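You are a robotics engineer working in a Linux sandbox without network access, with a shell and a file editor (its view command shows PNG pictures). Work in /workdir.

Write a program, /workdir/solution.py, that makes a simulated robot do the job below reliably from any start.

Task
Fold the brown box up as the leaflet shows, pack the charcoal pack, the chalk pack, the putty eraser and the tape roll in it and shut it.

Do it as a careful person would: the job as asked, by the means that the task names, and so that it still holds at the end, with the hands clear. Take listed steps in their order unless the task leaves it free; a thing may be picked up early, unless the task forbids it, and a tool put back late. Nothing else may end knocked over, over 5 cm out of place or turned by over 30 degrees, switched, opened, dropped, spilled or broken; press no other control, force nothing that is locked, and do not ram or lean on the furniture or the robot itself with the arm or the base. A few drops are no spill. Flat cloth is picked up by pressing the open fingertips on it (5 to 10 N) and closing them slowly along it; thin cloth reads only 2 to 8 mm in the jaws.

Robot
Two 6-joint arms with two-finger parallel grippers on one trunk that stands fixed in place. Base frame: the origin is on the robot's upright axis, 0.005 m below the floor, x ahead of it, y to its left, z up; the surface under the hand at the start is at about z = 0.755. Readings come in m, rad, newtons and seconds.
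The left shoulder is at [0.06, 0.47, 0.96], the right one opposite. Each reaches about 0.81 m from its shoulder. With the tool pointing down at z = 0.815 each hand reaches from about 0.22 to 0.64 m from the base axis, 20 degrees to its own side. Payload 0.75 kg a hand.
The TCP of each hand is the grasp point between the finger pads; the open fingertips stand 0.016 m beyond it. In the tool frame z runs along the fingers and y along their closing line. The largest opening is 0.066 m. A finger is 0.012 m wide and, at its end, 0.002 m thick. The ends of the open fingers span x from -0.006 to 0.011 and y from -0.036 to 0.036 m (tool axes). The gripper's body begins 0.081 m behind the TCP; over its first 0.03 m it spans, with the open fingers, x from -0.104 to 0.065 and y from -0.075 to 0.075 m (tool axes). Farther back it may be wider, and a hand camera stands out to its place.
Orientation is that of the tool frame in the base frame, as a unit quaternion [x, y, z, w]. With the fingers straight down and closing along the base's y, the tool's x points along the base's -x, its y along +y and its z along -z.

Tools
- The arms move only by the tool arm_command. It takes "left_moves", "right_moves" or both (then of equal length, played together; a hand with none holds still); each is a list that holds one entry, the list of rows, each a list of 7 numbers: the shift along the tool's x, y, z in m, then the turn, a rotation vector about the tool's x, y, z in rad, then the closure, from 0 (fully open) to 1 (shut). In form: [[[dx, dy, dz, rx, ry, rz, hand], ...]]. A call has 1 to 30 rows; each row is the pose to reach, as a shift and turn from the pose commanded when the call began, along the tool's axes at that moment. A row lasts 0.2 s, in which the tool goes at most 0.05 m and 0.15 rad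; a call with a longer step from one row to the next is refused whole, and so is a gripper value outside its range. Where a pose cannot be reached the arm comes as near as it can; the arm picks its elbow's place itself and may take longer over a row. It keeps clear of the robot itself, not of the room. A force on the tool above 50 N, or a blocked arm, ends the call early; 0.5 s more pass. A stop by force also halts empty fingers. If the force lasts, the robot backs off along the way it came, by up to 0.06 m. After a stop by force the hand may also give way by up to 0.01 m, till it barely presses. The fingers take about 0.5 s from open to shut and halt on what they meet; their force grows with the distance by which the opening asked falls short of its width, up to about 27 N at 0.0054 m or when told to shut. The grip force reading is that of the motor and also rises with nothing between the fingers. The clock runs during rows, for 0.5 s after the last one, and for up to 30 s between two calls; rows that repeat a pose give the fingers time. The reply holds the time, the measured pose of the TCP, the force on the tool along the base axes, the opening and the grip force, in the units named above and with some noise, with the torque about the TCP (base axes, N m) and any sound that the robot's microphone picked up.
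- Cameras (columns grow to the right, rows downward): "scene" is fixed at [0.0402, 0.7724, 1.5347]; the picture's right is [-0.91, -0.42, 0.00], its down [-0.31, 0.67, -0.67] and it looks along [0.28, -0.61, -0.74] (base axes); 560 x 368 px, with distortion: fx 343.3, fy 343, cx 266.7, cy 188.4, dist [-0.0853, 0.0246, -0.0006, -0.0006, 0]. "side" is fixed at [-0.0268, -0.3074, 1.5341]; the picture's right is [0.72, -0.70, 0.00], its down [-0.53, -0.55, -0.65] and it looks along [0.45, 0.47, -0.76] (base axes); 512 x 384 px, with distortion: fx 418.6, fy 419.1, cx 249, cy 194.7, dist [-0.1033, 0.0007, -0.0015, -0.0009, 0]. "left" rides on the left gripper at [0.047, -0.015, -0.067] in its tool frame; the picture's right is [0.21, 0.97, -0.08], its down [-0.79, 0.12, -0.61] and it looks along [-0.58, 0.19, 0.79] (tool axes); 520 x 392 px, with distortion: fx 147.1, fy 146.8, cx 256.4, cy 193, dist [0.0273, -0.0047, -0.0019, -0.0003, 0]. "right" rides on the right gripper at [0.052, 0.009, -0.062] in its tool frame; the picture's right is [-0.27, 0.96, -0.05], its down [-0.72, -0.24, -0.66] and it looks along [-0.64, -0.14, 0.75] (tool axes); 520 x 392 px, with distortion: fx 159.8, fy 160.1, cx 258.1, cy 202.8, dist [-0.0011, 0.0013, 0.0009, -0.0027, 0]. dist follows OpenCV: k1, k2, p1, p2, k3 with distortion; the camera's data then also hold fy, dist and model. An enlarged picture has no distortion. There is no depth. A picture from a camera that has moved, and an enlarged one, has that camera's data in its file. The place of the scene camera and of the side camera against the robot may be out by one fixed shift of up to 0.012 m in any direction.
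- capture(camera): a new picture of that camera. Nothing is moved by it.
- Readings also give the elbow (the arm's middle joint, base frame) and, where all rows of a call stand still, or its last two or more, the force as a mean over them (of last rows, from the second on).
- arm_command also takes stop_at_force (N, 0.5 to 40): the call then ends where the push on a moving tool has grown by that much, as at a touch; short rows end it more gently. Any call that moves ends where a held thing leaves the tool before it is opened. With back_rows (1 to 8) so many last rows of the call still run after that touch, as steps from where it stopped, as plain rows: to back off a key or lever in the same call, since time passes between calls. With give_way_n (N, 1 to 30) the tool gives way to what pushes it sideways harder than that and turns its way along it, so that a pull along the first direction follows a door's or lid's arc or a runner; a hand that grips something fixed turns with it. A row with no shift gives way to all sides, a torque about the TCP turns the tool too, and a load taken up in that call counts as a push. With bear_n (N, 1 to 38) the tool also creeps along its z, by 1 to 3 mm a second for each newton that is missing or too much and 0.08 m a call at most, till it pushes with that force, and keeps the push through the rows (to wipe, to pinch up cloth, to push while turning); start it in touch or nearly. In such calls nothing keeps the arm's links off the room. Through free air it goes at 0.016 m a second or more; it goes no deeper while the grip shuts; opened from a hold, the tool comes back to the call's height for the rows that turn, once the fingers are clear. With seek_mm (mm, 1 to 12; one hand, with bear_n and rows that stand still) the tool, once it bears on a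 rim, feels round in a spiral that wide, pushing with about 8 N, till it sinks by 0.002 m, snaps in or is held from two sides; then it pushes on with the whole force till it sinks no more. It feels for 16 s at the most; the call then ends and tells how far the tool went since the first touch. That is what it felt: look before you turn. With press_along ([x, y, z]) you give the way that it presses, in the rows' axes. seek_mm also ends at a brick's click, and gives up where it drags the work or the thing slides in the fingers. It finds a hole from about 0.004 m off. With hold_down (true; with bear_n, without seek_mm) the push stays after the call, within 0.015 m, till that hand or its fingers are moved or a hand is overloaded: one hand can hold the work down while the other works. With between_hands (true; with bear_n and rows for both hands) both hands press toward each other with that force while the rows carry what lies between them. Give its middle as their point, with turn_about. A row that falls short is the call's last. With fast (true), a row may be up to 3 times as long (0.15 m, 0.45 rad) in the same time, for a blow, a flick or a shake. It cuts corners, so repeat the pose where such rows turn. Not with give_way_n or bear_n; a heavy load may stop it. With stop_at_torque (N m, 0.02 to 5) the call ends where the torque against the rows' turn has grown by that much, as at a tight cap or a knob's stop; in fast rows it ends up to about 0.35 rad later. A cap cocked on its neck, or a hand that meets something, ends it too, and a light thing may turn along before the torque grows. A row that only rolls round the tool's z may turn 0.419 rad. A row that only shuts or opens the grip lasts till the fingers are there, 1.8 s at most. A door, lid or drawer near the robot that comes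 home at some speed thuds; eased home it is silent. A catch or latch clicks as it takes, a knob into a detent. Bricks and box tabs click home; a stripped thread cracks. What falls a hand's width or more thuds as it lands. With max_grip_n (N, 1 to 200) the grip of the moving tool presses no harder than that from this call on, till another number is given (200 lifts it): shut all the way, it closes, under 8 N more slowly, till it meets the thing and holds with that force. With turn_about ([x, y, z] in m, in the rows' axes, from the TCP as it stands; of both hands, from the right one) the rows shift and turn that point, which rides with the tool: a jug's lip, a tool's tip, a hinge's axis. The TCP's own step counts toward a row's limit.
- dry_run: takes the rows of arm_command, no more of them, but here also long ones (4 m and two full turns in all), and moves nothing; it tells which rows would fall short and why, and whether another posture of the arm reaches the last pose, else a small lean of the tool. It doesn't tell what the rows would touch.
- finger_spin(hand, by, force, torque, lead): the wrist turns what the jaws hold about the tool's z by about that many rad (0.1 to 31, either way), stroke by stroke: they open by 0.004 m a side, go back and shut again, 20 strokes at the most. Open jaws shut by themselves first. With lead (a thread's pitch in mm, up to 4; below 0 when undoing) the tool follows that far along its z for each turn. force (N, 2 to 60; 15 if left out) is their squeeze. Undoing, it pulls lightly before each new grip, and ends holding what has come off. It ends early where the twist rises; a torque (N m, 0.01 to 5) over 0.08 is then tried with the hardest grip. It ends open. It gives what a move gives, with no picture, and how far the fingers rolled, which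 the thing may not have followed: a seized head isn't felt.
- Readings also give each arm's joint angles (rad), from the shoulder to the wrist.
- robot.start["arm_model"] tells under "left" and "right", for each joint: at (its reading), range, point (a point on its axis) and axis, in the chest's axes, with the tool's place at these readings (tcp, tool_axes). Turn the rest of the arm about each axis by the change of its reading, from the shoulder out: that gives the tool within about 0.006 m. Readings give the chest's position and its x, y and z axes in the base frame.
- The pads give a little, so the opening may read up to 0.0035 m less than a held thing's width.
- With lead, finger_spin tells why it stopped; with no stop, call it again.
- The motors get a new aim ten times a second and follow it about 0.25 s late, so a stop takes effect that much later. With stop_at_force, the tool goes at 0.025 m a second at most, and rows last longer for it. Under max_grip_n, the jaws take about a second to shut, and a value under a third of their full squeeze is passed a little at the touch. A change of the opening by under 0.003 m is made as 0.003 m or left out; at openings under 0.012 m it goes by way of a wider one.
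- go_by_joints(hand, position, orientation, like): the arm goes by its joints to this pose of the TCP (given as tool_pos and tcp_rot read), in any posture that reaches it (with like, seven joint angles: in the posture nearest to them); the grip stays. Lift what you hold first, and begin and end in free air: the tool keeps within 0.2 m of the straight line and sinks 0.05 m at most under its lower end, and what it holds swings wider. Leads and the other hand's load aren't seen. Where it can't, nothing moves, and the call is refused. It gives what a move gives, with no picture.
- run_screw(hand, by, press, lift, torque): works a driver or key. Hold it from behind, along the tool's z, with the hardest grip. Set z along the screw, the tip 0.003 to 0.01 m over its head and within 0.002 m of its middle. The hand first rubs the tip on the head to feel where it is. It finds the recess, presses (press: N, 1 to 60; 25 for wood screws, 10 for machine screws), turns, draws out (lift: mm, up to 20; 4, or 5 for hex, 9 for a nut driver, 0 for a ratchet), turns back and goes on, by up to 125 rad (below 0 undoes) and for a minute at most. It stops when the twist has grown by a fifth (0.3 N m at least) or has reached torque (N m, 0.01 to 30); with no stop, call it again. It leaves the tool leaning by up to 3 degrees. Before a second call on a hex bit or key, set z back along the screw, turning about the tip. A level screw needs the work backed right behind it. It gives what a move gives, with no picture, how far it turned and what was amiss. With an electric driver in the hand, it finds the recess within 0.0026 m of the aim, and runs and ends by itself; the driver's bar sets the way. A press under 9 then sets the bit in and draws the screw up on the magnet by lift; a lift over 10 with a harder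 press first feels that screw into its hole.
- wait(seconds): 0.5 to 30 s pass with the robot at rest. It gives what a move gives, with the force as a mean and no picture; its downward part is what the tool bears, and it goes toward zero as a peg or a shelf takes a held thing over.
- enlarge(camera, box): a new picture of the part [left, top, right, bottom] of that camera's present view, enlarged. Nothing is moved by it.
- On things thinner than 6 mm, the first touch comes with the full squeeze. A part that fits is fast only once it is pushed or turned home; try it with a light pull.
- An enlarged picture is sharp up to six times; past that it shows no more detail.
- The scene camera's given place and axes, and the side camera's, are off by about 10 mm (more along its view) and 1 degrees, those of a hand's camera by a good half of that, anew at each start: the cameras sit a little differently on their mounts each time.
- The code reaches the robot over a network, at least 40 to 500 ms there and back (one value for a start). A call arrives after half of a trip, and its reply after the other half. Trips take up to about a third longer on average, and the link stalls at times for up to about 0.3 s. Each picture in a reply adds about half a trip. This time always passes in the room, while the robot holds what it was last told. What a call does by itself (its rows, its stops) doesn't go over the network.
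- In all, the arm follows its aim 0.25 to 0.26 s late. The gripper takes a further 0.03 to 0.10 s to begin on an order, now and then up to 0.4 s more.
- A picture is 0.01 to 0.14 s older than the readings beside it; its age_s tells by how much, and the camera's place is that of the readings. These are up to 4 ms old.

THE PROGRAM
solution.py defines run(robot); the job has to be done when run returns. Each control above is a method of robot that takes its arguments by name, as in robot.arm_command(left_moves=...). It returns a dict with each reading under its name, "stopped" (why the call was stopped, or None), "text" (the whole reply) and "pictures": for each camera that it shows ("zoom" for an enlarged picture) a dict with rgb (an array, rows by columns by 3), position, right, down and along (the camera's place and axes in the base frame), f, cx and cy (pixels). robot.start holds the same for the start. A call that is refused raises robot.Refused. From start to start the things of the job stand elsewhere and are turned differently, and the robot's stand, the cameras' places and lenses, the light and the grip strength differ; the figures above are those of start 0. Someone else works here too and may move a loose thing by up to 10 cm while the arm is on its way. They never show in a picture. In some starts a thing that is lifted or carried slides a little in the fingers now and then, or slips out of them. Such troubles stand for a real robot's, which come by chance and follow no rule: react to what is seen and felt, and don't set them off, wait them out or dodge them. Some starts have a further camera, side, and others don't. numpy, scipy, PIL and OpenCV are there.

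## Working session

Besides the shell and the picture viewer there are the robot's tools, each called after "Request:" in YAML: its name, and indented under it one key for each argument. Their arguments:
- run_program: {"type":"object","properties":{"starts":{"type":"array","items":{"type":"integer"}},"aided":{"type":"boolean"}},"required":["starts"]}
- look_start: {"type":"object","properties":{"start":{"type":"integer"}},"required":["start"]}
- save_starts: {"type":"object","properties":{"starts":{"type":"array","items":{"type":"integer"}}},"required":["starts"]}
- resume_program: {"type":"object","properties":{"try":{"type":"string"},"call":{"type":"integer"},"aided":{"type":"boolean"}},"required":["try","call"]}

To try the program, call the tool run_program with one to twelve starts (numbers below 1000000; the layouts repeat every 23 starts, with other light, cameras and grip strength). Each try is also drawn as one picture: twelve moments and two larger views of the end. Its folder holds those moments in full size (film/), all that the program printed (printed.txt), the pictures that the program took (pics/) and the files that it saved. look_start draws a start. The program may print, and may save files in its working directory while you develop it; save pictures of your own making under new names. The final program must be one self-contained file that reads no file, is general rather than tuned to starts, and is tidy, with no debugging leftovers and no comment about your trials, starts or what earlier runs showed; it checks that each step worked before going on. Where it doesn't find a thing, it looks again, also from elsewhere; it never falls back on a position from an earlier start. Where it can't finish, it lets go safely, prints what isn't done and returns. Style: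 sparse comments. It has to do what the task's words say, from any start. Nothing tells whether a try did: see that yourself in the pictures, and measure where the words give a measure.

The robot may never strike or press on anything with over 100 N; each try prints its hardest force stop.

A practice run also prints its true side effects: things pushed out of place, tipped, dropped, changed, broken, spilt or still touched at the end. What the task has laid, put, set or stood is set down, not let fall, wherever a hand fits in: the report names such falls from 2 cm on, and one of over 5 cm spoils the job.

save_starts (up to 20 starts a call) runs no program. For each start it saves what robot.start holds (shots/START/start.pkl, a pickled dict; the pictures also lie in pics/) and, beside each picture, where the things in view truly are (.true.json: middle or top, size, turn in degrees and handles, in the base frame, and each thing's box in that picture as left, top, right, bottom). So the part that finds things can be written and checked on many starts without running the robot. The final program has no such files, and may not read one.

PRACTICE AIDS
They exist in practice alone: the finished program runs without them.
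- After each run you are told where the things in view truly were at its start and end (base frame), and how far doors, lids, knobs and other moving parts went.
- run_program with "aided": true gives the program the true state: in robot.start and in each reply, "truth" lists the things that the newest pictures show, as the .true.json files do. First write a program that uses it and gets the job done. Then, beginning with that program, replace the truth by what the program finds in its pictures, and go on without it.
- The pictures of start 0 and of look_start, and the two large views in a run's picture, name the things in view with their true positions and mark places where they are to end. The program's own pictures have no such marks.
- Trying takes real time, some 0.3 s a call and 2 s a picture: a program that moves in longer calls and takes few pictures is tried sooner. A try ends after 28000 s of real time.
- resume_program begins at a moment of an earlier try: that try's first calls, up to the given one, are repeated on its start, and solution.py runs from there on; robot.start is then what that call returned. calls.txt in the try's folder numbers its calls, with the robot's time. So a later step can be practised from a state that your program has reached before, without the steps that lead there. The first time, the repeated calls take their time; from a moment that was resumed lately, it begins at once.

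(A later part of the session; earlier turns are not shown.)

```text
truly, parts that move: brown box left side turns from 90 (shut) to 0 (open) degrees: 0 at the start, -0.1 to 136.8 on the way, 89.6 at the end; brown box front wall turns from 90 (shut) to 0 (open) degrees: -0 at the start, -2.1 to 90.7 on the way, 89.4 at the end; brown box back wall turns from 90 (shut) to 0 (open) degrees: -0 at the start, -2.2 to 90.5 on the way, 87.3 at the end; brown box left back ear turns from 90 (shut) to 0 (open) degrees: 0 at the start, -3.6 to 145.2 on the way, 89.4 at the end; brown box left front ear turns from 90 (shut) to 0 (open) degrees: -0 at the start, -3.4 to 145.1 on the way, 89.6 at the end; brown box inner wall turns from 90 (shut) to 0 (open) degrees: 0 at the start, 0 to 131.4 on the way, 87 at the end; brown box wall top turns from 90 (shut) to 0 (open) degrees: -0 at the start, -0 to 93.8 on the way, 92.1 at the end; brown box right side turns from 90 (shut) to 0 (open) degrees: 0 at the start, -0.1 to 137 on the way, 89.6 at the end

start 203: the program ran to its end; ended at 2018 s after 861 calls; force stops 0; side effects: none; picture: runs/094_start203/film.png
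truly, at the start (base frame, m): brown box middle [0.449, 0.172, 0.742], turned 3.0 degrees; charcoal pack middle [0.544, -0.11, 0.759], turned 86.0 degrees; brown box inside top [0.449, 0.174, 0.744], turned 3.0 degrees; chalk pack middle [0.467, -0.098, 0.758], turned -150.0 degrees; putty eraser middle [0.373, -0.085, 0.757], turned -111.0 degrees; tape roll middle [0.294, -0.124, 0.759], turned -143.0 degrees; brown box left side middle [0.335, 0.166, 0.742], turned to 0.0 degrees (shut 90.0, open 0.0); brown box left back ear middle [0.329, 0.285, 0.742], turned to 0.0 degrees (shut 90.0, open 0.0); brown box back wall middle [0.442, 0.291, 0.742], turned to -0.0 degrees (shut 90.0, open 0.0); narrow green board middle [0.418, -0.106, 0.745], turned -93.0 degrees; brown box left front ear middle [0.341, 0.045, 0.742], turned to -0.0 degrees (shut 90.0, open 0.0); brown box front wall middle [0.455, 0.053, 0.742], turned to -0.0 degrees (shut 90.0, open 0.0); brown box wall top middle [0.456, 0.027, 0.742], turned to -0.0 degrees (shut 90.0, open 0.0); brown box right side middle [0.563, 0.178, 0.742], turned to 0.0 degrees (shut 90.0, open 0.0); brown box left lid wing middle [0.332, 0.403, 0.742], turned to 0.0 degrees (shut 90.0, open 0.0); brown box right back ear middle [0.556, 0.297, 0.742], turned to 0.0 degrees (shut 90.0, open 0.0)
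truly, at the end (base frame, m): brown box middle [0.4, 0.069, 0.742], turned -4.0 degrees; charcoal pack middle [0.356, 0.093, 0.753], turned 72.0 degrees; brown box inside top [0.401, 0.071, 0.744], turned -4.0 degrees; chalk pack middle [0.398, 0.04, 0.752], turned -108.0 degrees; putty eraser middle [0.45, 0.014, 0.752], turned 71.0 degrees; tape roll middle [0.447, 0.115, 0.753], turned -13.0 degrees; red drape middle [0.379, -0.345, 0.76], its own corners [[0.347, -0.326, 0.742], [0.295, -0.39, 0.758], [0.443, -0.41, 0.742], [0.409, -0.259, 0.742]], 29% lying open; brown box left back ear middle [0.341, 0.167, 0.765], turned to 89.4 degrees (shut 90.0, open 0.0); brown box back wall middle [0.407, 0.167, 0.765], turned to 87.4 degrees (shut 90.0, open 0.0); brown box left lid wing middle [0.316, 0.08, 0.767], turned to 96.2 degrees (shut 90.0, open 0.0); brown box left side middle [0.309, 0.075, 0.765], turned to 89.5 degrees (shut 90.0, open 0.0); brown box lid middle [0.401, 0.076, 0.784], turned to 94.6 degrees (shut 90.0, open 0.0); brown box right back ear middle [0.473, 0.158, 0.765], turned to 89.4 degrees (shut 90.0, open 0.0); narrow green board middle [0.418, -0.106, 0.745], turned -94.0 degrees; brown box wall top middle [0.394, -0.024, 0.787], turned to 91.9 degrees (shut 90.0, open 0.0); brown box left front ear middle [0.331, -0.02, 0.765], turned to 89.6 degrees (shut 90.0, open 0.0)
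truly, parts that move: brown box left side turns from 90 (shut) to 0 (open) degrees: 0 at the start, 0 to 137.2 on the way, 89.5 at the end; brown box left back ear turns from 90 (shut) to 0 (open) degrees: 0 at the start, -4.2 to 145 on the way, 89.4 at the end; brown box back wall turns from 90 (shut) to 0 (open) degrees: -0 at the start, -1.8 to 90.5 on the way, 87.4 at the end; brown box left front ear turns from 90 (shut) to 0 (open) degrees: -0 at the start, -4 to 146.2 on the way, 89.6 at the end; brown box front wall turns from 90 (shut) to 0 (open) degrees: -0 at the start, -3 to 91.1 on the way, 89.4 at the end; brown box wall top turns from 90 (shut) to 0 (open) degrees: -0 at the start, -0.1 to 93.8 on the way, 91.9 at the end; brown box right side turns from 90 (shut) to 0 (open) degrees: 0 at the start, 0 to 137.3 on the way, 89.5 at the end; brown box left lid wing turns from 90 (shut) to 0 (open) degrees: 0 at the start, 0 to 161.9 on the way, 96.2 at the end

start 204: the program ran to its end; ended at 2596 s after 1182 calls; force stops 0; side effects: none; picture: runs/094_start204/film.png
truly, at the start (base frame, m): brown box middle [0.505, 0.205, 0.758], turned 20.0 degrees; charcoal pack middle [0.662, -0.155, 0.773], turned -84.0 degrees; brown box inside top [0.504, 0.207, 0.759], turned 20.0 degrees; chalk pack middle [0.601, -0.154, 0.772], turned 93.0 degrees; putty eraser middle [0.513, -0.141, 0.773], turned 14.0 degrees; tape roll middle [0.435, -0.096, 0.773], turned -49.0 degrees; brown box left side middle [0.397, 0.167, 0.758], turned to 0.0 degrees (shut 90.0, open 0.0); brown box left front ear middle [0.438, 0.052, 0.758], turned to 0.0 degrees (shut 90.0, open 0.0); brown box left back ear middle [0.358, 0.278, 0.758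], turned to 0.0 degrees (shut 90.0, open 0.0); half bush middle [0.536, -0.699, 0.765], turned -150.0 degrees; brown box front wall middle [0.545, 0.093, 0.758], turned to -0.0 degrees (shut 90.0, open 0.0); brown box back wall middle [0.465, 0.317, 0.758], turned to -0.0 degrees (shut 90.0, open 0.0); brown box wall top middle [0.554, 0.068, 0.758], turned to -0.0 degrees (shut 90.0, open 0.0); half bush middle [0.598, -0.644, 0.765], turned -94.0 degrees; brown box inner wall middle [0.562, 0.044, 0.758], turned to 0.0 degrees (shut 90.0, open 0.0); brown box left lid wing middle [0.327, 0.392, 0.758], turned to 0.0 degrees (shut 90.0, open 0.0)
truly, at the end (base frame, m): brown box middle [0.446, 0.069, 0.758], turned -5.0 degrees; charcoal pack middle [0.726, -0.161, 0.765], turned -107.0 degrees; brown box inside top [0.446, 0.07, 0.759], turned -5.0 degrees; chalk pack middle [0.444, 0.041, 0.768], turned 100.0 degrees; putty eraser middle [0.391, 0.028, 0.768], turned 101.0 degrees; tape roll middle [0.413, 0.126, 0.768], turned 113.0 degrees; brown box left lid wing middle [0.378, 0.285, 0.841], turned to 96.5 degrees (shut 90.0, open 0.0); brown box lid flap middle [0.47, 0.363, 0.886], turned to 64.9 degrees (shut 90.0, open 0.0); brown box lid middle [0.463, 0.284, 0.824], turned to -1.6 degrees (shut 90.0, open 0.0); brown box left back ear middle [0.388, 0.169, 0.78], turned to 85.3 degrees (shut 90.0, open 0.0); brown box right lid wing middle [0.547, 0.272, 0.841], turned to 97.3 degrees (shut 90.0, open 0.0); brown box back wall middle [0.455, 0.184, 0.769], turned to 30.2 degrees (shut 90.0, open 0.0); brown box left side middle [0.355, 0.076, 0.78], turned to 89.4 degrees (shut 90.0, open 0.0); red drape middle [0.505, -0.328, 0.774], its own corners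 [[0.474, -0.311, 0.757], [0.424, -0.376, 0.773], [0.575, -0.391, 0.757], [0.533, -0.241, 0.757]], 28% lying open; brown box right back ear middle [0.52, 0.158, 0.78], turned to 85.8 degrees (shut 90.0, open 0.0); brown box left front ear middle [0.376, -0.019, 0.78], turned to 89.6 degrees (shut 90.0, open 0.0)
truly, parts that move: brown box left side turns from 90 (shut) to 0 (open) degrees: 0 at the start, 0 to 136 on the way, 89.4 at the end; brown box left front ear turns from 90 (shut) to 0 (open) degrees: 0 at the start, -2.2 to 146.5 on the way, 89.6 at the end; brown box left back ear turns from 90 (shut) to 0 (open) degrees: 0 at the start, -2.4 to 144.5 on the way, 85.3 at the end; brown box front wall turns from 90 (shut) to 0 (open) degrees: -0 at the start, -2.5 to 90.6 on the way, 89.4 at the end; brown box back wall turns from 90 (shut) to 0 (open) degrees: -0 at the start, -1.1 to 81.8 on the way, 30.2 at the end; brown box wall top turns from 90 (shut) to 0 (open) degrees: -0 at the start, -0.1 to 93.8 on the way, 92.1 at the end; brown box inner wall turns from 90 (shut) to 0 (open) degrees: 0 at the start, 0 to 131.3 on the way, 87 at the end; brown box left lid wing turns from 90 (shut) to 0 (open) degrees: 0 at the start, 0 to 162 on the way, 96.5 at the end
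Not done: packing the things and the steps after it (no hand can bring the remaining things into the box).

start 205: the program ran to its end; ended at 596 s after 351 calls; force stops 0; side effects: kit box front is still touched; picture: runs/094_start205/film.png
truly, at the start (base frame, m): brown box middle [0.475, 0.168, 0.754], turned 14.0 degrees; charcoal pack middle [0.656, -0.211, 0.77], turned -120.0 degrees; brown box inside top [0.475, 0.17, 0.756], turned 14.0 degrees; chalk pack middle [0.563, -0.229, 0.769], turned 68.0 degrees; putty eraser middle [0.474, -0.268, 0.769], turned -52.0 degrees; tape roll middle [0.413, -0.238, 0.77], turned -159.0 degrees; brown box left side middle [0.365, 0.14, 0.754], turned to 0.0 degrees (shut 90.0, open 0.0); brown box left front ear middle [0.395, 0.022, 0.754], turned to -0.0 degrees (shut 90.0, open 0.0); brown box left back ear middle [0.336, 0.255, 0.754], turned to 0.0 degrees (shut 90.0, open 0.0); brown box front wall middle [0.505, 0.052, 0.754], turned to -0.0 degrees (shut 90.0, open 0.0); brown box wall top middle [0.511, 0.027, 0.754], turned to -0.0 degrees (shut 90.0, open 0.0); brown box back wall middle [0.446, 0.283, 0.754], turned to -0.0 degrees (shut 90.0, open 0.0); brown box inner wall middle [0.517, 0.003, 0.754], turned to 0.0 degrees (shut 90.0, open 0.0); brown box left lid wing middle [0.316, 0.371, 0.754], turned to 0.0 degrees (shut 90.0, open 0.0); brown box right side middle [0.586, 0.196, 0.754], turned to 0.0 degrees (shut 90.0, open 0.0); brown box right front ear middle [0.616, 0.078, 0.754], turned to -0.0 degrees (shut 90.0, open 0.0)
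truly, at the end (base frame, m): brown box middle [0.303, 0.087, 0.807], turned -35.0 degrees; charcoal pack middle [0.656, -0.211, 0.77], turned -120.0 degrees; brown box inside top [0.304, 0.088, 0.808], turned -35.0 degrees; chalk pack middle [0.563, -0.229, 0.769], turned 68.0 degrees; putty eraser middle [0.474, -0.268, 0.769], turned -52.0 degrees; tape roll middle [0.413, -0.238, 0.77], turned -159.0 degrees; brown box left back ear middle [0.279, 0.248, 0.805], turned to 0.8 degrees (shut 90.0, open 0.0); brown box left side middle [0.214, 0.152, 0.827], turned to 25.9 degrees (shut 90.0, open 0.0); brown box left lid wing middle [0.35, 0.34, 0.783], turned to 0.1 degrees (shut 90.0, open 0.0); brown box back wall middle [0.368, 0.184, 0.785], turned to 2.7 degrees (shut 90.0, open 0.0); brown box inner wall middle [0.209, -0.052, 0.841], turned to 0.2 degrees (shut 90.0, open 0.0); brown box right front ear middle [0.328, -0.077, 0.819], turned to 0.9 degrees (shut 90.0, open 0.0); brown box left front ear middle [0.147, 0.053, 0.851], turned to 0.0 degrees (shut 90.0, open 0.0); brown box lid middle [0.433, 0.277, 0.773], turned to 2.9 degrees (shut 90.0, open 0.0); brown box wall top middle [0.223, -0.031, 0.835], turned to 0.3 degrees (shut 90.0, open 0.0); brown box front wall middle [0.237, -0.01, 0.83], turned to 1.0 degrees (shut 90.0, open 0.0)
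truly, parts that move: brown box left side turns from 90 (shut) to 0 (open) degrees: 0 at the start, -0.2 to 59.9 on the way, 25.9 at the end; brown box left front ear turns from 90 (shut) to 0 (open) degrees: -0 at the start, -0 to 0.2 on the way, 0 at the end; brown box left back ear turns from 90 (shut) to 0 (open) degrees: 0 at the start, -6.4 to 18.6 on the way, 0.8 at the end; brown box front wall turns from 90 (shut) to 0 (open) degrees: -0 at the start, -0 to 1.1 on the way, 1 at the end; brown box wall top turns from 90 (shut) to 0 (open) degrees: -0 at the start, -0 to 0.3 on the way, 0.3 at the end; brown box back wall turns from 90 (shut) to 0 (open) degrees: -0 at the start, -1.6 to 2.7 on the way, 2.7 at the end; brown box inner wall turns from 90 (shut) to 0 (open) degrees: 0 at the start, 0 to 0.2 on the way, 0.2 at the end; brown box left lid wing turns from 90 (shut) to 0 (open) degrees: 0 at the start, 0 to 0.1 on the way, 0.1 at the end
Not done: raising the sides and the steps after it (the box is not to be seen).

start 206: the program ran to its end; ended at 2097 s after 862 calls; force stops 0; side effects: none; picture: runs/094_start206/film.png
truly, at the start (base frame, m): brown box middle [0.406, 0.082, 0.743], turned 16.0 degrees; charcoal pack middle [0.578, -0.165, 0.759], turned 116.0 degrees; brown box inside top [0.405, 0.083, 0.744], turned 16.0 degrees; chalk pack middle [0.486, -0.169, 0.758], turned -164.0 degrees; putty eraser middle [0.409, -0.193, 0.758], turned 110.0 degrees; tape roll middle [0.332, -0.205, 0.758], turned -75.0 degrees; brown box left side middle [0.296, 0.051, 0.743], turned to 0.0 degrees (shut 90.0, open 0.0); brown box left back ear middle [0.264, 0.165, 0.743], turned to 0.0 degrees (shut 90.0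, open 0.0); narrow green board middle [0.455, -0.191, 0.745], turned -78.0 degrees; brown box left front ear middle [0.329, -0.067, 0.743], turned to -0.0 degrees (shut 90.0, open 0.0); red drape middle [0.435, -0.427, 0.76], its own corners [[0.4, -0.413, 0.742], [0.36, -0.486, 0.758], [0.517, -0.483, 0.742], [0.448, -0.335, 0.742]], 29% lying open; brown box back wall middle [0.373, 0.196, 0.743], turned to -0.0 degrees (shut 90.0, open 0.0); brown box front wall middle [0.438, -0.033, 0.743], turned to -0.0 degrees (shut 90.0, open 0.0); brown box inner wall middle [0.452, -0.083, 0.743], turned to 0.0 degrees (shut 90.0, open 0.0); brown box wall top middle [0.445, -0.058, 0.743], turned to 0.0 degrees (shut 90.0, open 0.0); brown box left lid wing middle [0.241, 0.281, 0.743], turned to 0.0 degrees (shut 90.0, open 0.0)
truly, at the end (base frame, m): brown box middle [0.393, 0.007, 0.743], turned 1.0 degrees; charcoal pack middle [0.381, 0.069, 0.754], turned -180.0 degrees; brown box inside top [0.393, 0.009, 0.744], turned 1.0 degrees; chalk pack middle [0.421, -0.02, 0.754], turned -90.0 degrees; putty eraser middle [0.349, 0.017, 0.753], turned 1.0 degrees; tape roll middle [0.351, -0.041, 0.754], turned -136.0 degrees; brown box left back ear middle [0.326, 0.1, 0.766], turned to 89.4 degrees (shut 90.0, open 0.0); brown box wall top middle [0.394, -0.086, 0.788], turned to 92.2 degrees (shut 90.0, open 0.0); brown box left front ear middle [0.331, -0.087, 0.766], turned to 89.6 degrees (shut 90.0, open 0.0); red drape middle [0.435, -0.427, 0.76], its own corners [[0.4, -0.413, 0.742], [0.36, -0.486, 0.758], [0.517, -0.483, 0.742], [0.448, -0.335, 0.742]], 29% lying open; brown box back wall middle [0.392, 0.105, 0.766], turned to 87.4 degrees (shut 90.0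, open 0.0); brown box front wall middle [0.394, -0.09, 0.766], turned to 89.4 degrees (shut 90.0, open 0.0); narrow green board middle [0.455, -0.191, 0.745], turned -78.0 degrees; brown box inner wall middle [0.394, -0.082, 0.766], turned to 86.9 degrees (shut 90.0, open 0.0); brown box lid flap middle [0.394, -0.078, 0.763], turned to 84.9 degrees (shut 90.0, open 0.0); brown box right back ear middle [0.458, 0.101, 0.766], turned to 89.4 degrees (shut 90.0, open 0.0)
truly, parts that move: brown box left side turns from 90 (shut) to 0 (open) degrees: 0 at the start, 0 to 136.4 on the way, 89.5 at the end; brown box left back ear turns from 90 (shut) to 0 (open) degrees: 0 at the start, -2.5 to 145.8 on the way, 89.4 at the end; brown box left front ear turns from 90 (shut) to 0 (open) degrees: -0 at the start, -2.9 to 143.1 on the way, 89.6 at the end; brown box back wall turns from 90 (shut) to 0 (open) degrees: -0 at the start, -3 to 90.5 on the way, 87.4 at the end; brown box front wall turns from 90 (shut) to 0 (open) degrees: -0 at the start, -1.2 to 90.6 on the way, 89.4 at the end; brown box inner wall turns from 90 (shut) to 0 (open) degrees: 0 at the start, 0 to 130.9 on the way, 86.9 at the end; brown box wall top turns from 90 (shut) to 0 (open) degrees: 0 at the start, 0 to 93.9 on the way, 92.2 at the end; brown box left lid wing turns from 90 (shut) to 0 (open) degrees: 0 at the start, 0 to 162.5 on the way, 96.9 at the end

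start 207: the program ran to its end; ended at 1354 s after 558 calls; force stops 0; side effects: none; picture: runs/094_start207/film.png
truly, at the start (base frame, m): brown box middle [0.468, 0.219, 0.756], turned 13.0 degrees; charcoal pack middle [0.326, -0.111, 0.771], turned 107.0 degrees; brown box inside top [0.468, 0.221, 0.758], turned 13.0 degrees; chalk pack middle [0.409, -0.101, 0.771], turned 160.0 degrees; putty eraser middle [0.484, -0.08, 0.771], turned 111.0 degrees; tape roll middle [0.576, -0.013, 0.771], turned -128.0 degrees; brown box left side middle [0.357, 0.193, 0.756], turned to 0.0 degrees (shut 90.0, open 0.0); brown box left front ear middle [0.386, 0.074, 0.756], turned to -0.0 degrees (shut 90.0, open 0.0); narrow green board middle [0.447, -0.073, 0.758], turned 108.0 degrees; brown box left back ear middle [0.33, 0.308, 0.756], turned to 0.0 degrees (shut 90.0, open 0.0); brown box front wall middle [0.496, 0.103, 0.756], turned to -0.0 degrees (shut 90.0, open 0.0); brown box wall top middle [0.502, 0.078, 0.756], turned to -0.0 degrees (shut 90.0, open 0.0); brown box inner wall middle [0.508, 0.053, 0.756], turned to 0.0 degrees (shut 90.0, open 0.0); red drape middle [0.419, -0.323, 0.773], its own corners [[0.386, -0.309, 0.755], [0.342, -0.379, 0.772], [0.495, -0.379, 0.755], [0.438, -0.234, 0.755]], 28% lying open; brown box back wall middle [0.44, 0.335, 0.756], turned to -0.0 degrees (shut 90.0, open 0.0); brown box right side middle [0.579, 0.246, 0.756], turned to 0.0 degrees (shut 90.0, open 0.0)
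truly, at the end (base frame, m): brown box middle [0.361, 0.203, 0.756], turned 11.0 degrees; charcoal pack middle [0.326, -0.111, 0.771], turned 107.0 degrees; brown box inside top [0.361, 0.205, 0.758], turned 11.0 degrees; chalk pack middle [0.409, -0.101, 0.771], turned 160.0 degrees; putty eraser middle [0.484, -0.08, 0.771], turned 111.0 degrees; tape roll middle [0.576, -0.013, 0.771], turned -128.0 degrees; brown box left back ear middle [0.244, 0.301, 0.779], turned to -1.1 degrees (shut 90.0, open 0.0); brown box left side middle [0.268, 0.185, 0.779], turned to 81.0 degrees (shut 90.0, open 0.0); brown box back wall middle [0.338, 0.32, 0.756], turned to -0.4 degrees (shut 90.0, open 0.0); brown box left lid wing middle [0.213, 0.415, 0.757], turned to 1.3 degrees (shut 90.0, open 0.0); red drape middle [0.419, -0.323, 0.773], its own corners [[0.386, -0.309, 0.755], [0.342, -0.379, 0.772], [0.495, -0.379, 0.755], [0.438, -0.234, 0.755]], 28% lying open; brown box right back ear middle [0.438, 0.34, 0.777], turned to -1.1 degrees (shut 90.0, open 0.0); brown box lid middle [0.316, 0.432, 0.756], turned to 0.3 degrees (shut 90.0, open 0.0); brown box left front ear middle [0.314, 0.096, 0.783], turned to 83.8 degrees (shut 90.0, open 0.0); brown box inner wall middle [0.386, 0.08, 0.813], turned to 63.9 degrees (shut 90.0, open 0.0); brown box right side middle [0.46, 0.223, 0.777], turned to 65.2 degrees (shut 90.0, open 0.0)
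truly, parts that move: brown box left side turns from 90 (shut) to 0 (open) degrees: 0 at the start, 0 to 136.4 on the way, 81 at the end; brown box left front ear turns from 90 (shut) to 0 (open) degrees: -0 at the start, -2.3 to 145 on the way, 83.8 at the end; brown box left back ear turns from 90 (shut) to 0 (open) degrees: 0 at the start, -2.4 to 1.2 on the way, -1.1 at the end; brown box front wall turns from 90 (shut) to 0 (open) degrees: -0 at the start, -2.7 to 90.7 on the way, 43.3 at the end; brown box wall top turns from 90 (shut) to 0 (open) degrees: -0 at the start, -0 to 14.7 on the way, 3.8 at the end; brown box inner wall turns from 90 (shut) to 0 (open) degrees: 0 at the start, 0 to 114.3 on the way, 63.9 at the end; brown box back wall turns from 90 (shut) to 0 (open) degrees: -0 at the start, -2.9 to 2.4 on the way, -0.4 at the end; brown box right side turns from 90 (shut) to 0 (open) degrees: 0 at the start, 0 to 136.7 on the way, 65.2 at the end
Not done: locking the front wall and the steps after it (the box does not look as it should).

start 209: the program ran to its end; ended at 1999 s after 828 calls; force stops 0; side effects: kit charcoal broken; picture: runs/094_start209/film.png
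truly, at the start (base frame, m): brown box middle [0.425, 0.055, 0.745], turned -12.0 degrees; charcoal pack middle [0.48, -0.273, 0.76], turned 85.0 degrees; brown box inside top [0.426, 0.057, 0.746], turned -12.0 degrees; chalk pack middle [0.393, -0.245, 0.76], turned -92.0 degrees; putty eraser middle [0.332, -0.24, 0.759], turned -142.0 degrees; tape roll middle [0.276, -0.197, 0.76], turned 174.0 degrees; red drape middle [0.322, -0.421, 0.762], its own corners [[0.293, -0.4, 0.744], [0.235, -0.459, 0.76], [0.382, -0.494, 0.744], [0.361, -0.339, 0.744]], 28% lying open; wooden tray middle [0.514, -0.467, 0.757], turned -102.0 degrees; narrow green board middle [0.378, -0.236, 0.747], turned -105.0 degrees; brown box left side middle [0.314, 0.078, 0.745], turned to 0.0 degrees (shut 90.0, open 0.0); brown box left front ear middle [0.289, -0.041, 0.745], turned to -0.0 degrees (shut 90.0, open 0.0); brown box left back ear middle [0.338, 0.194, 0.745], turned to 0.0 degrees (shut 90.0, open 0.0); brown box front wall middle [0.401, -0.062, 0.745], turned to -0.0 degrees (shut 90.0, open 0.0); brown box wall top middle [0.396, -0.087, 0.745], turned to 0.0 degrees (shut 90.0, open 0.0); brown box back wall middle [0.45, 0.172, 0.745], turned to -0.0 degrees (shut 90.0, open 0.0); brown box inner wall middle [0.391, -0.112, 0.745], turned to 0.0 degrees (shut 90.0, open 0.0)
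truly, at the end (base frame, m): brown box middle [0.398, 0.0, 0.745], turned -1.0 degrees; charcoal pack middle [0.382, 0.053, 0.755], turned 14.0 degrees; brown box inside top [0.398, 0.002, 0.746], turned -1.0 degrees; chalk pack middle [0.43, 0.013, 0.755], turned -166.0 degrees; putty eraser middle [0.42, -0.059, 0.754], turned 180.0 degrees; tape roll middle [0.347, -0.027, 0.755], turned 80.0 degrees; red drape middle [0.322, -0.421, 0.762], its own corners [[0.293, -0.4, 0.744], [0.235, -0.459, 0.76], [0.382, -0.494, 0.744], [0.361, -0.339, 0.744]], 28% lying open; narrow green board middle [0.378, -0.236, 0.747], turned -105.0 degrees; brown box left back ear middle [0.333, 0.094, 0.767], turned to 89.4 degrees (shut 90.0, open 0.0); brown box wall top middle [0.397, -0.093, 0.79], turned to 92.1 degrees (shut 90.0, open 0.0); brown box left front ear middle [0.334, -0.093, 0.768], turned to 89.6 degrees (shut 90.0, open 0.0); brown box back wall middle [0.399, 0.098, 0.767], turned to 87.4 degrees (shut 90.0, open 0.0); brown box front wall middle [0.397, -0.097, 0.767], turned to 89.4 degrees (shut 90.0, open 0.0); brown box inner wall middle [0.397, -0.09, 0.767], turned to 87.0 degrees (shut 90.0, open 0.0); brown box lid flap middle [0.397, -0.085, 0.765], turned to 84.9 degrees (shut 90.0, open 0.0); brown box right front ear middle [0.46, -0.094, 0.768], turned to 89.6 degrees (shut 90.0, open 0.0)
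truly, parts that move: brown box left side turns from 90 (shut) to 0 (open) degrees: 0 at the start, 0 to 138.2 on the way, 89.6 at the end; brown box left front ear turns from 90 (shut) to 0 (open) degrees: -0 at the start, -5.4 to 145.5 on the way, 89.6 at the end; brown box left back ear turns from 90 (shut) to 0 (open) degrees: 0 at the start, -5.6 to 145.4 on the way, 89.4 at the end; brown box front wall turns from 90 (shut) to 0 (open) degrees: -0 at the start, -2.7 to 91 on the way, 89.4 at the end; brown box wall top turns from 90 (shut) to 0 (open) degrees: 0 at the start, 0 to 93.9 on the way, 92.1 at the end; brown box back wall turns from 90 (shut) to 0 (open) degrees: -0 at the start, -2.8 to 90.5 on the way, 87.4 at the end; brown box inner wall turns from 90 (shut) to 0 (open) degrees: 0 at the start, 0 to 132.6 on the way, 87 at the end; brown box right side turns from 90 (shut) to 0 (open) degrees: 0 at the start, 0 to 138.5 on the way, 89.6 at the end

start 210: the program ran to its end; ended at 2137 s after 831 calls; force stops 1, the hardest at 50 N; side effects: kit charcoal broken; picture: runs/094_start210/film.png
truly, at the start (base frame, m): brown box middle [0.51, 0.186, 0.755], turned -5.0 degrees; charcoal pack middle [0.556, -0.102, 0.769], turned -97.0 degrees; brown box inside top [0.511, 0.187, 0.756], turned -5.0 degrees; chalk pack middle [0.482, -0.124, 0.77], turned -99.0 degrees; putty eraser middle [0.417, -0.101, 0.769], turned -161.0 degrees; tape roll middle [0.329, -0.13, 0.77], turned 32.0 degrees; brown box left front ear middle [0.386, 0.075, 0.755], turned to -0.0 degrees (shut 90.0, open 0.0); brown box left side middle [0.397, 0.196, 0.755], turned to 0.0 degrees (shut 90.0, open 0.0); brown box front wall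 middle [0.5, 0.067, 0.755], turned to -0.0 degrees (shut 90.0, open 0.0); brown box wall top middle [0.497, 0.041, 0.755], turned to -0.0 degrees (shut 90.0, open 0.0); brown box inner wall middle [0.495, 0.016, 0.755], turned to 0.0 degrees (shut 90.0, open 0.0); brown box left back ear middle [0.408, 0.314, 0.755], turned to 0.0 degrees (shut 90.0, open 0.0); narrow green board middle [0.458, -0.114, 0.757], turned -83.0 degrees; brown box back wall middle [0.521, 0.304, 0.755], turned to -0.0 degrees (shut 90.0, open 0.0); brown box right front ear middle [0.613, 0.054, 0.755], turned to -0.0 degrees (shut 90.0, open 0.0); brown box right side middle [0.624, 0.175, 0.755], turned to 0.0 degrees (shut 90.0, open 0.0)
truly, at the end (base frame, m): brown box middle [0.39, 0.056, 0.755], turned 7.0 degrees; charcoal pack middle [0.346, 0.074, 0.765], turned -99.0 degrees; brown box inside top [0.39, 0.058, 0.756], turned 7.0 degrees; chalk pack middle [0.394, 0.03, 0.765], turned -99.0 degrees; putty eraser middle [0.446, 0.016, 0.765], turned -98.0 degrees; tape roll middle [0.425, 0.117, 0.765], turned 165.0 degrees; brown box left back ear middle [0.314, 0.142, 0.777], turned to 89.4 degrees (shut 90.0, open 0.0); red drape middle [0.437, -0.332, 0.772], its own corners [[0.405, -0.315, 0.754], [0.357, -0.383, 0.77], [0.509, -0.391, 0.754], [0.461, -0.243, 0.754]], 29% lying open; brown box back wall middle [0.379, 0.153, 0.777], turned to 87.9 degrees (shut 90.0, open 0.0); brown box right back ear middle [0.445, 0.157, 0.777], turned to 89.4 degrees (shut 90.0, open 0.0); brown box lid middle [0.389, 0.063, 0.796], turned to 94.2 degrees (shut 90.0, open 0.0); brown box left lid wing middle [0.305, 0.051, 0.779], turned to 96.5 degrees (shut 90.0, open 0.0); brown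 box left side middle [0.299, 0.046, 0.777], turned to 89.5 degrees (shut 90.0, open 0.0); brown box left front ear middle [0.338, -0.044, 0.777], turned to 89.6 degrees (shut 90.0, open 0.0); brown box wall top middle [0.401, -0.036, 0.8], turned to 92.1 degrees (shut 90.0, open 0.0); narrow green board middle [0.459, -0.114, 0.757], turned -83.0 degrees
truly, parts that move: brown box left front ear turns from 90 (shut) to 0 (open) degrees: -0 at the start, -3.1 to 145.5 on the way, 89.6 at the end; brown box left side turns from 90 (shut) to 0 (open) degrees: 0 at the start, -0.1 to 136.6 on the way, 89.5 at the end; brown box front wall turns from 90 (shut) to 0 (open) degrees: -0 at the start, -2.1 to 90.7 on the way, 89.4 at the end; brown box wall top turns from 90 (shut) to 0 (open) degrees: -0 at the start, -0 to 93.8 on the way, 92.1 at the end; brown box inner wall turns from 90 (shut) to 0 (open) degrees: 0 at the start, 0 to 135.7 on the way, 87 at the end; brown box left back ear turns from 90 (shut) to 0 (open) degrees: 0 at the start, -3.3 to 145.8 on the way, 89.4 at the end; brown box back wall turns from 90 (shut) to 0 (open) degrees: -0 at the start, -2.2 to 90.6 on the way, 87.9 at the end; brown box right front ear turns from 90 (shut) to 0 (open) degrees: -0 at the start, -4 to 147.1 on the way, 89.6 at the end

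start 212: the program ran to its end; ended at 2443 s after 916 calls; force stops 0; side effects: none; picture: runs/094_start212/film.png
truly, at the start (base frame, m): brown box middle [0.502, 0.254, 0.755], turned 35.0 degrees; charcoal pack middle [0.599, -0.048, 0.771], turned 79.0 degrees; brown box inside top [0.501, 0.255, 0.756], turned 35.0 degrees; chalk pack middle [0.53, -0.05, 0.77], turned 90.0 degrees; putty eraser middle [0.454, -0.052, 0.77], turned -117.0 degrees; tape roll middle [0.346, -0.064, 0.771], turned 122.0 degrees; narrow green board middle [0.479, -0.069, 0.757], turned -80.0 degrees; brown box left side middle [0.408, 0.188, 0.755], turned to 0.0 degrees (shut 90.0, open 0.0); brown box left back ear middle [0.34, 0.285, 0.755], turned to 0.0 degrees (shut 90.0, open 0.0); brown box back wall middle [0.433, 0.351, 0.755], turned to -0.0 degrees (shut 90.0, open 0.0); red drape middle [0.508, -0.287, 0.772], its own corners [[0.474, -0.277, 0.754], [0.439, -0.352, 0.77], [0.59, -0.333, 0.754], [0.517, -0.196, 0.754]], 28% lying open; brown box left front ear middle [0.479, 0.089, 0.755], turned to -0.0 degrees (shut 90.0, open 0.0); brown box left lid wing middle [0.28, 0.386, 0.755], turned to 0.0 degrees (shut 90.0, open 0.0); brown box lid middle [0.367, 0.444, 0.755], turned to 0.0 degrees (shut 90.0, open 0.0); brown box front wall middle [0.571, 0.157, 0.755], turned to -0.0 degrees (shut 90.0, open 0.0); brown box right side middle [0.595, 0.32, 0.755], turned to 0.0 degrees (shut 90.0, open 0.0)
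truly, at the end (base frame, m): brown box middle [0.382, 0.106, 0.755], turned 6.0 degrees; charcoal pack middle [0.399, 0.144, 0.765], turned 47.0 degrees; brown box inside top [0.382, 0.107, 0.756], turned 6.0 degrees; chalk pack middle [0.414, 0.081, 0.765], turned 50.0 degrees; putty eraser middle [0.336, 0.052, 0.764], turned -70.0 degrees; brown box left back ear middle [0.307, 0.192, 0.777], turned to 89.4 degrees (shut 90.0, open 0.0); brown box back wall middle [0.373, 0.203, 0.777], turned to 87.3 degrees (shut 90.0, open 0.0); brown box lid middle [0.381, 0.113, 0.796], turned to 94.7 degrees (shut 90.0, open 0.0); brown box left lid wing middle [0.297, 0.102, 0.779], turned to 95.1 degrees (shut 90.0, open 0.0); brown box right back ear middle [0.439, 0.205, 0.777], turned to 89.4 degrees (shut 90.0, open 0.0); brown box left side middle [0.291, 0.097, 0.777], turned to 89.5 degrees (shut 90.0, open 0.0); red drape middle [0.508, -0.287, 0.772], its own corners [[0.474, -0.277, 0.754], [0.439, -0.352, 0.77], [0.59, -0.333, 0.754], [0.517, -0.196, 0.754]], 28% lying open; brown box right lid wing middle [0.466, 0.119, 0.779], turned to 97.2 degrees (shut 90.0, open 0.0); brown box right side middle [0.473, 0.115, 0.777], turned to 89.6 degrees (shut 90.0, open 0.0); brown box wall top middle [0.391, 0.013, 0.8], turned to 92.8 degrees (shut 90.0, open 0.0); brown box left front ear middle [0.328, 0.007, 0.777], turned to 89.6 degrees (shut 90.0, open 0.0)
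truly, parts that move: brown box left side turns from 90 (shut) to 0 (open) degrees: 0 at the start, 0 to 136.5 on the way, 89.5 at the end; brown box left back ear turns from 90 (shut) to 0 (open) degrees: 0 at the start, -3.1 to 146 on the way, 89.4 at the end; brown box back wall turns from 90 (shut) to 0 (open) degrees: -0 at the start, -1.8 to 90.5 on the way, 87.3 at the end; brown box left front ear turns from 90 (shut) to 0 (open) degrees: -0 at the start, -3 to 146.6 on the way, 89.6 at the end; brown box left lid wing turns from 90 (shut) to 0 (open) degrees: 0 at the start, 0 to 161.1 on the way, 95.1 at the end; brown box lid turns from 90 (shut) to 0 (open) degrees: 0 at the start, -4.3 to 94.7 on the way, 94.7 at the end; brown box front wall turns from 90 (shut) to 0 (open) degrees: -0 at the start, -2.7 to 90.8 on the way, 89.4 at the end; brown box right side turns from 90 (shut) to 0 (open) degrees: 0 at the start, -0.7 to 137.4 on the way, 89.6 at the end

start 219: the program ran to its end; ended at 1807 s after 789 calls; force stops 0; side effects: none; picture: runs/094_start219/film.png
truly, at the start (base frame, m): brown box middle [0.502, 0.234, 0.754], turned 4.0 degrees; charcoal pack middle [0.581, -0.098, 0.769], turned -103.0 degrees; brown box inside top [0.502, 0.236, 0.755], turned 4.0 degrees; chalk pack middle [0.519, -0.069, 0.769], turned -127.0 degrees; putty eraser middle [0.445, -0.04, 0.768], turned -75.0 degrees; tape roll middle [0.379, -0.035, 0.769], turned -174.0 degrees; brown box left front ear middle [0.397, 0.105, 0.754], turned to -0.0 degrees (shut 90.0, open 0.0); brown box left side middle [0.388, 0.226, 0.754], turned to 0.0 degrees (shut 90.0, open 0.0); brown box front wall middle [0.51, 0.115, 0.754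], turned to -0.0 degrees (shut 90.0, open 0.0); brown box wall top middle [0.512, 0.089, 0.754], turned to 0.0 degrees (shut 90.0, open 0.0); brown box left back ear middle [0.381, 0.345, 0.754], turned to 0.0 degrees (shut 90.0, open 0.0); brown box inner wall middle [0.514, 0.064, 0.754], turned to 0.0 degrees (shut 90.0, open 0.0); narrow green board middle [0.476, -0.07, 0.756], turned -101.0 degrees; brown box back wall middle [0.494, 0.353, 0.754], turned to -0.0 degrees (shut 90.0, open 0.0); red drape middle [0.455, -0.292, 0.771], its own corners [[0.421, -0.278, 0.753], [0.379, -0.348, 0.769], [0.529, -0.347, 0.753], [0.473, -0.202, 0.753]], 29% lying open; brown box right front ear middle [0.624, 0.12, 0.754], turned to -0.0 degrees (shut 90.0, open 0.0)
truly, at the end (base frame, m): brown box middle [0.408, 0.122, 0.754], turned -1.0 degrees; charcoal pack middle [0.378, 0.107, 0.764], turned -61.0 degrees; brown box inside top [0.408, 0.123, 0.755], turned -1.0 degrees; chalk pack middle [0.457, 0.095, 0.764], turned -91.0 degrees; putty eraser middle [0.459, 0.186, 0.763], turned -91.0 degrees; tape roll middle [0.397, 0.176, 0.764], turned 72.0 degrees; brown box left back ear middle [0.343, 0.216, 0.776], turned to 89.4 degrees (shut 90.0, open 0.0); brown box back wall middle [0.41, 0.219, 0.776], turned to 87.4 degrees (shut 90.0, open 0.0); brown box left lid wing middle [0.323, 0.128, 0.778], turned to 96.2 degrees (shut 90.0, open 0.0); brown box left side middle [0.316, 0.123, 0.776], turned to 89.5 degrees (shut 90.0, open 0.0); brown box lid middle [0.408, 0.129, 0.795], turned to 94.7 degrees (shut 90.0, open 0.0); red drape middle [0.455, -0.292, 0.771], its own corners [[0.421, -0.278, 0.753], [0.379, -0.348, 0.769], [0.529, -0.347, 0.753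], [0.473, -0.202, 0.753]], 29% lying open; brown box right back ear middle [0.476, 0.214, 0.776], turned to 89.4 degrees (shut 90.0, open 0.0); brown box left front ear middle [0.343, 0.029, 0.776], turned to 89.6 degrees (shut 90.0, open 0.0); brown box wall top middle [0.406, 0.028, 0.799], turned to 89.3 degrees (shut 90.0, open 0.0); brown box right lid wing middle [0.493, 0.125, 0.778], turned to 97.7 degrees (shut 90.0, open 0.0)
truly, parts that move: brown box left front ear turns from 90 (shut) to 0 (open) degrees: -0 at the start, -3.6 to 146.8 on the way, 89.6 at the end; brown box left side turns from 90 (shut) to 0 (open) degrees: 0 at the start, -0.4 to 137 on the way, 89.5 at the end; brown box front wall turns from 90 (shut) to 0 (open) degrees: -0 at the start, -2.4 to 90.6 on the way, 89.3 at the end; brown box wall top turns from 90 (shut) to 0 (open) degrees: 0 at the start, -0.1 to 91.2 on the way, 89.3 at the end; brown box left back ear turns from 90 (shut) to 0 (open) degrees: 0 at the start, -3.8 to 144.6 on the way, 89.4 at the end; brown box inner wall turns from 90 (shut) to 0 (open) degrees: 0 at the start, 0 to 128.7 on the way, 89.8 at the end; brown box back wall turns from 90 (shut) to 0 (open) degrees: -0 at the start, -2 to 90.5 on the way, 87.4 at the end; brown box right front ear turns from 90 (shut) to 0 (open) degrees: -0 at the start, -5.6 to 145.2 on the way, 89.6 at the end
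```

```bash
cd /workdir; for d in runs/094_*; do echo "$(basename $d) $(cat $d/printed.txt | cut -c1-200)"; done
```

```text
094_start200 
094_start201 
094_start202 
094_start203 
094_start204 Not done: packing the things and the steps after it (no hand can bring the remaining things into the box).
094_start205 Not done: raising the sides and the steps after it (the box is not to be seen).
094_start206 
094_start207 Not done: locking the front wall and the steps after it (the box does not look as it should).
094_start209 
094_start210 
094_start212 
094_start219 
```

```bash
cd /workdir && ls && ls src && wc -l src/*.py && ls runs | tail -15
```

```text
a1.py
a10.py
a11.py
a12.py
a13.py
a14.py
a15.py
a16.py
a17.py
a2.py
a3.py
a4.py
a5.py
a6.py
a7.py
a8.py
a9.py
build.py
d2.py
dump.py
ed.py
ev.py
fits.pkl
last.sh
layouts.pkl
lib.py
logs.sh
mont.py
off.py
ov.py
pics
r2.py
rec.py
rect.py
runs
shots
solution.py
src
src_ctx10
src_ctx11
src_ctx12
src_ctx13
src_ctx13a
src_ctx3
src_ctx4
src_ctx5
src_ctx6
src_ctx7
src_ctx8
src_ctx9
start0
t1.py
t10.py
t11.py
t12.py
t13.py
t14.py
t15.py
t16.py
t17.py
t18.py
t19.py
t2.py
t20.py
t21.py
t22.py
t23.py
t3.py
t4.py
t5.py
t6.py
t7.py
t8.py
t9.py
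top.py
v
ORDER
arm.py
box.py
dev.py
e1.py
e2.py
e3.py
e4.py
e5.py
e6.py
job.py
kin.py
main.py
pack.py
plan.py
see.py
shut.py
things.py
watch.py
   223 src/arm.py
   175 src/box.py
   200 src/dev.py
     6 src/e1.py
     4 src/e2.py
     3 src/e3.py
    13 src/e4.py
    10 src/e5.py
    12 src/e6.py
   458 src/job.py
    99 src/kin.py
    82 src/main.py
   190 src/pack.py
   201 src/plan.py
   236 src/see.py
    97 src/shut.py
   149 src/things.py
   212 src/watch.py
  2370 total
091_start150
092_start150
093_start150
094_start200
094_start201
094_start202
094_start203
094_start204
094_start205
094_start206
094_start207
094_start209
094_start210
094_start212
094_start219
```

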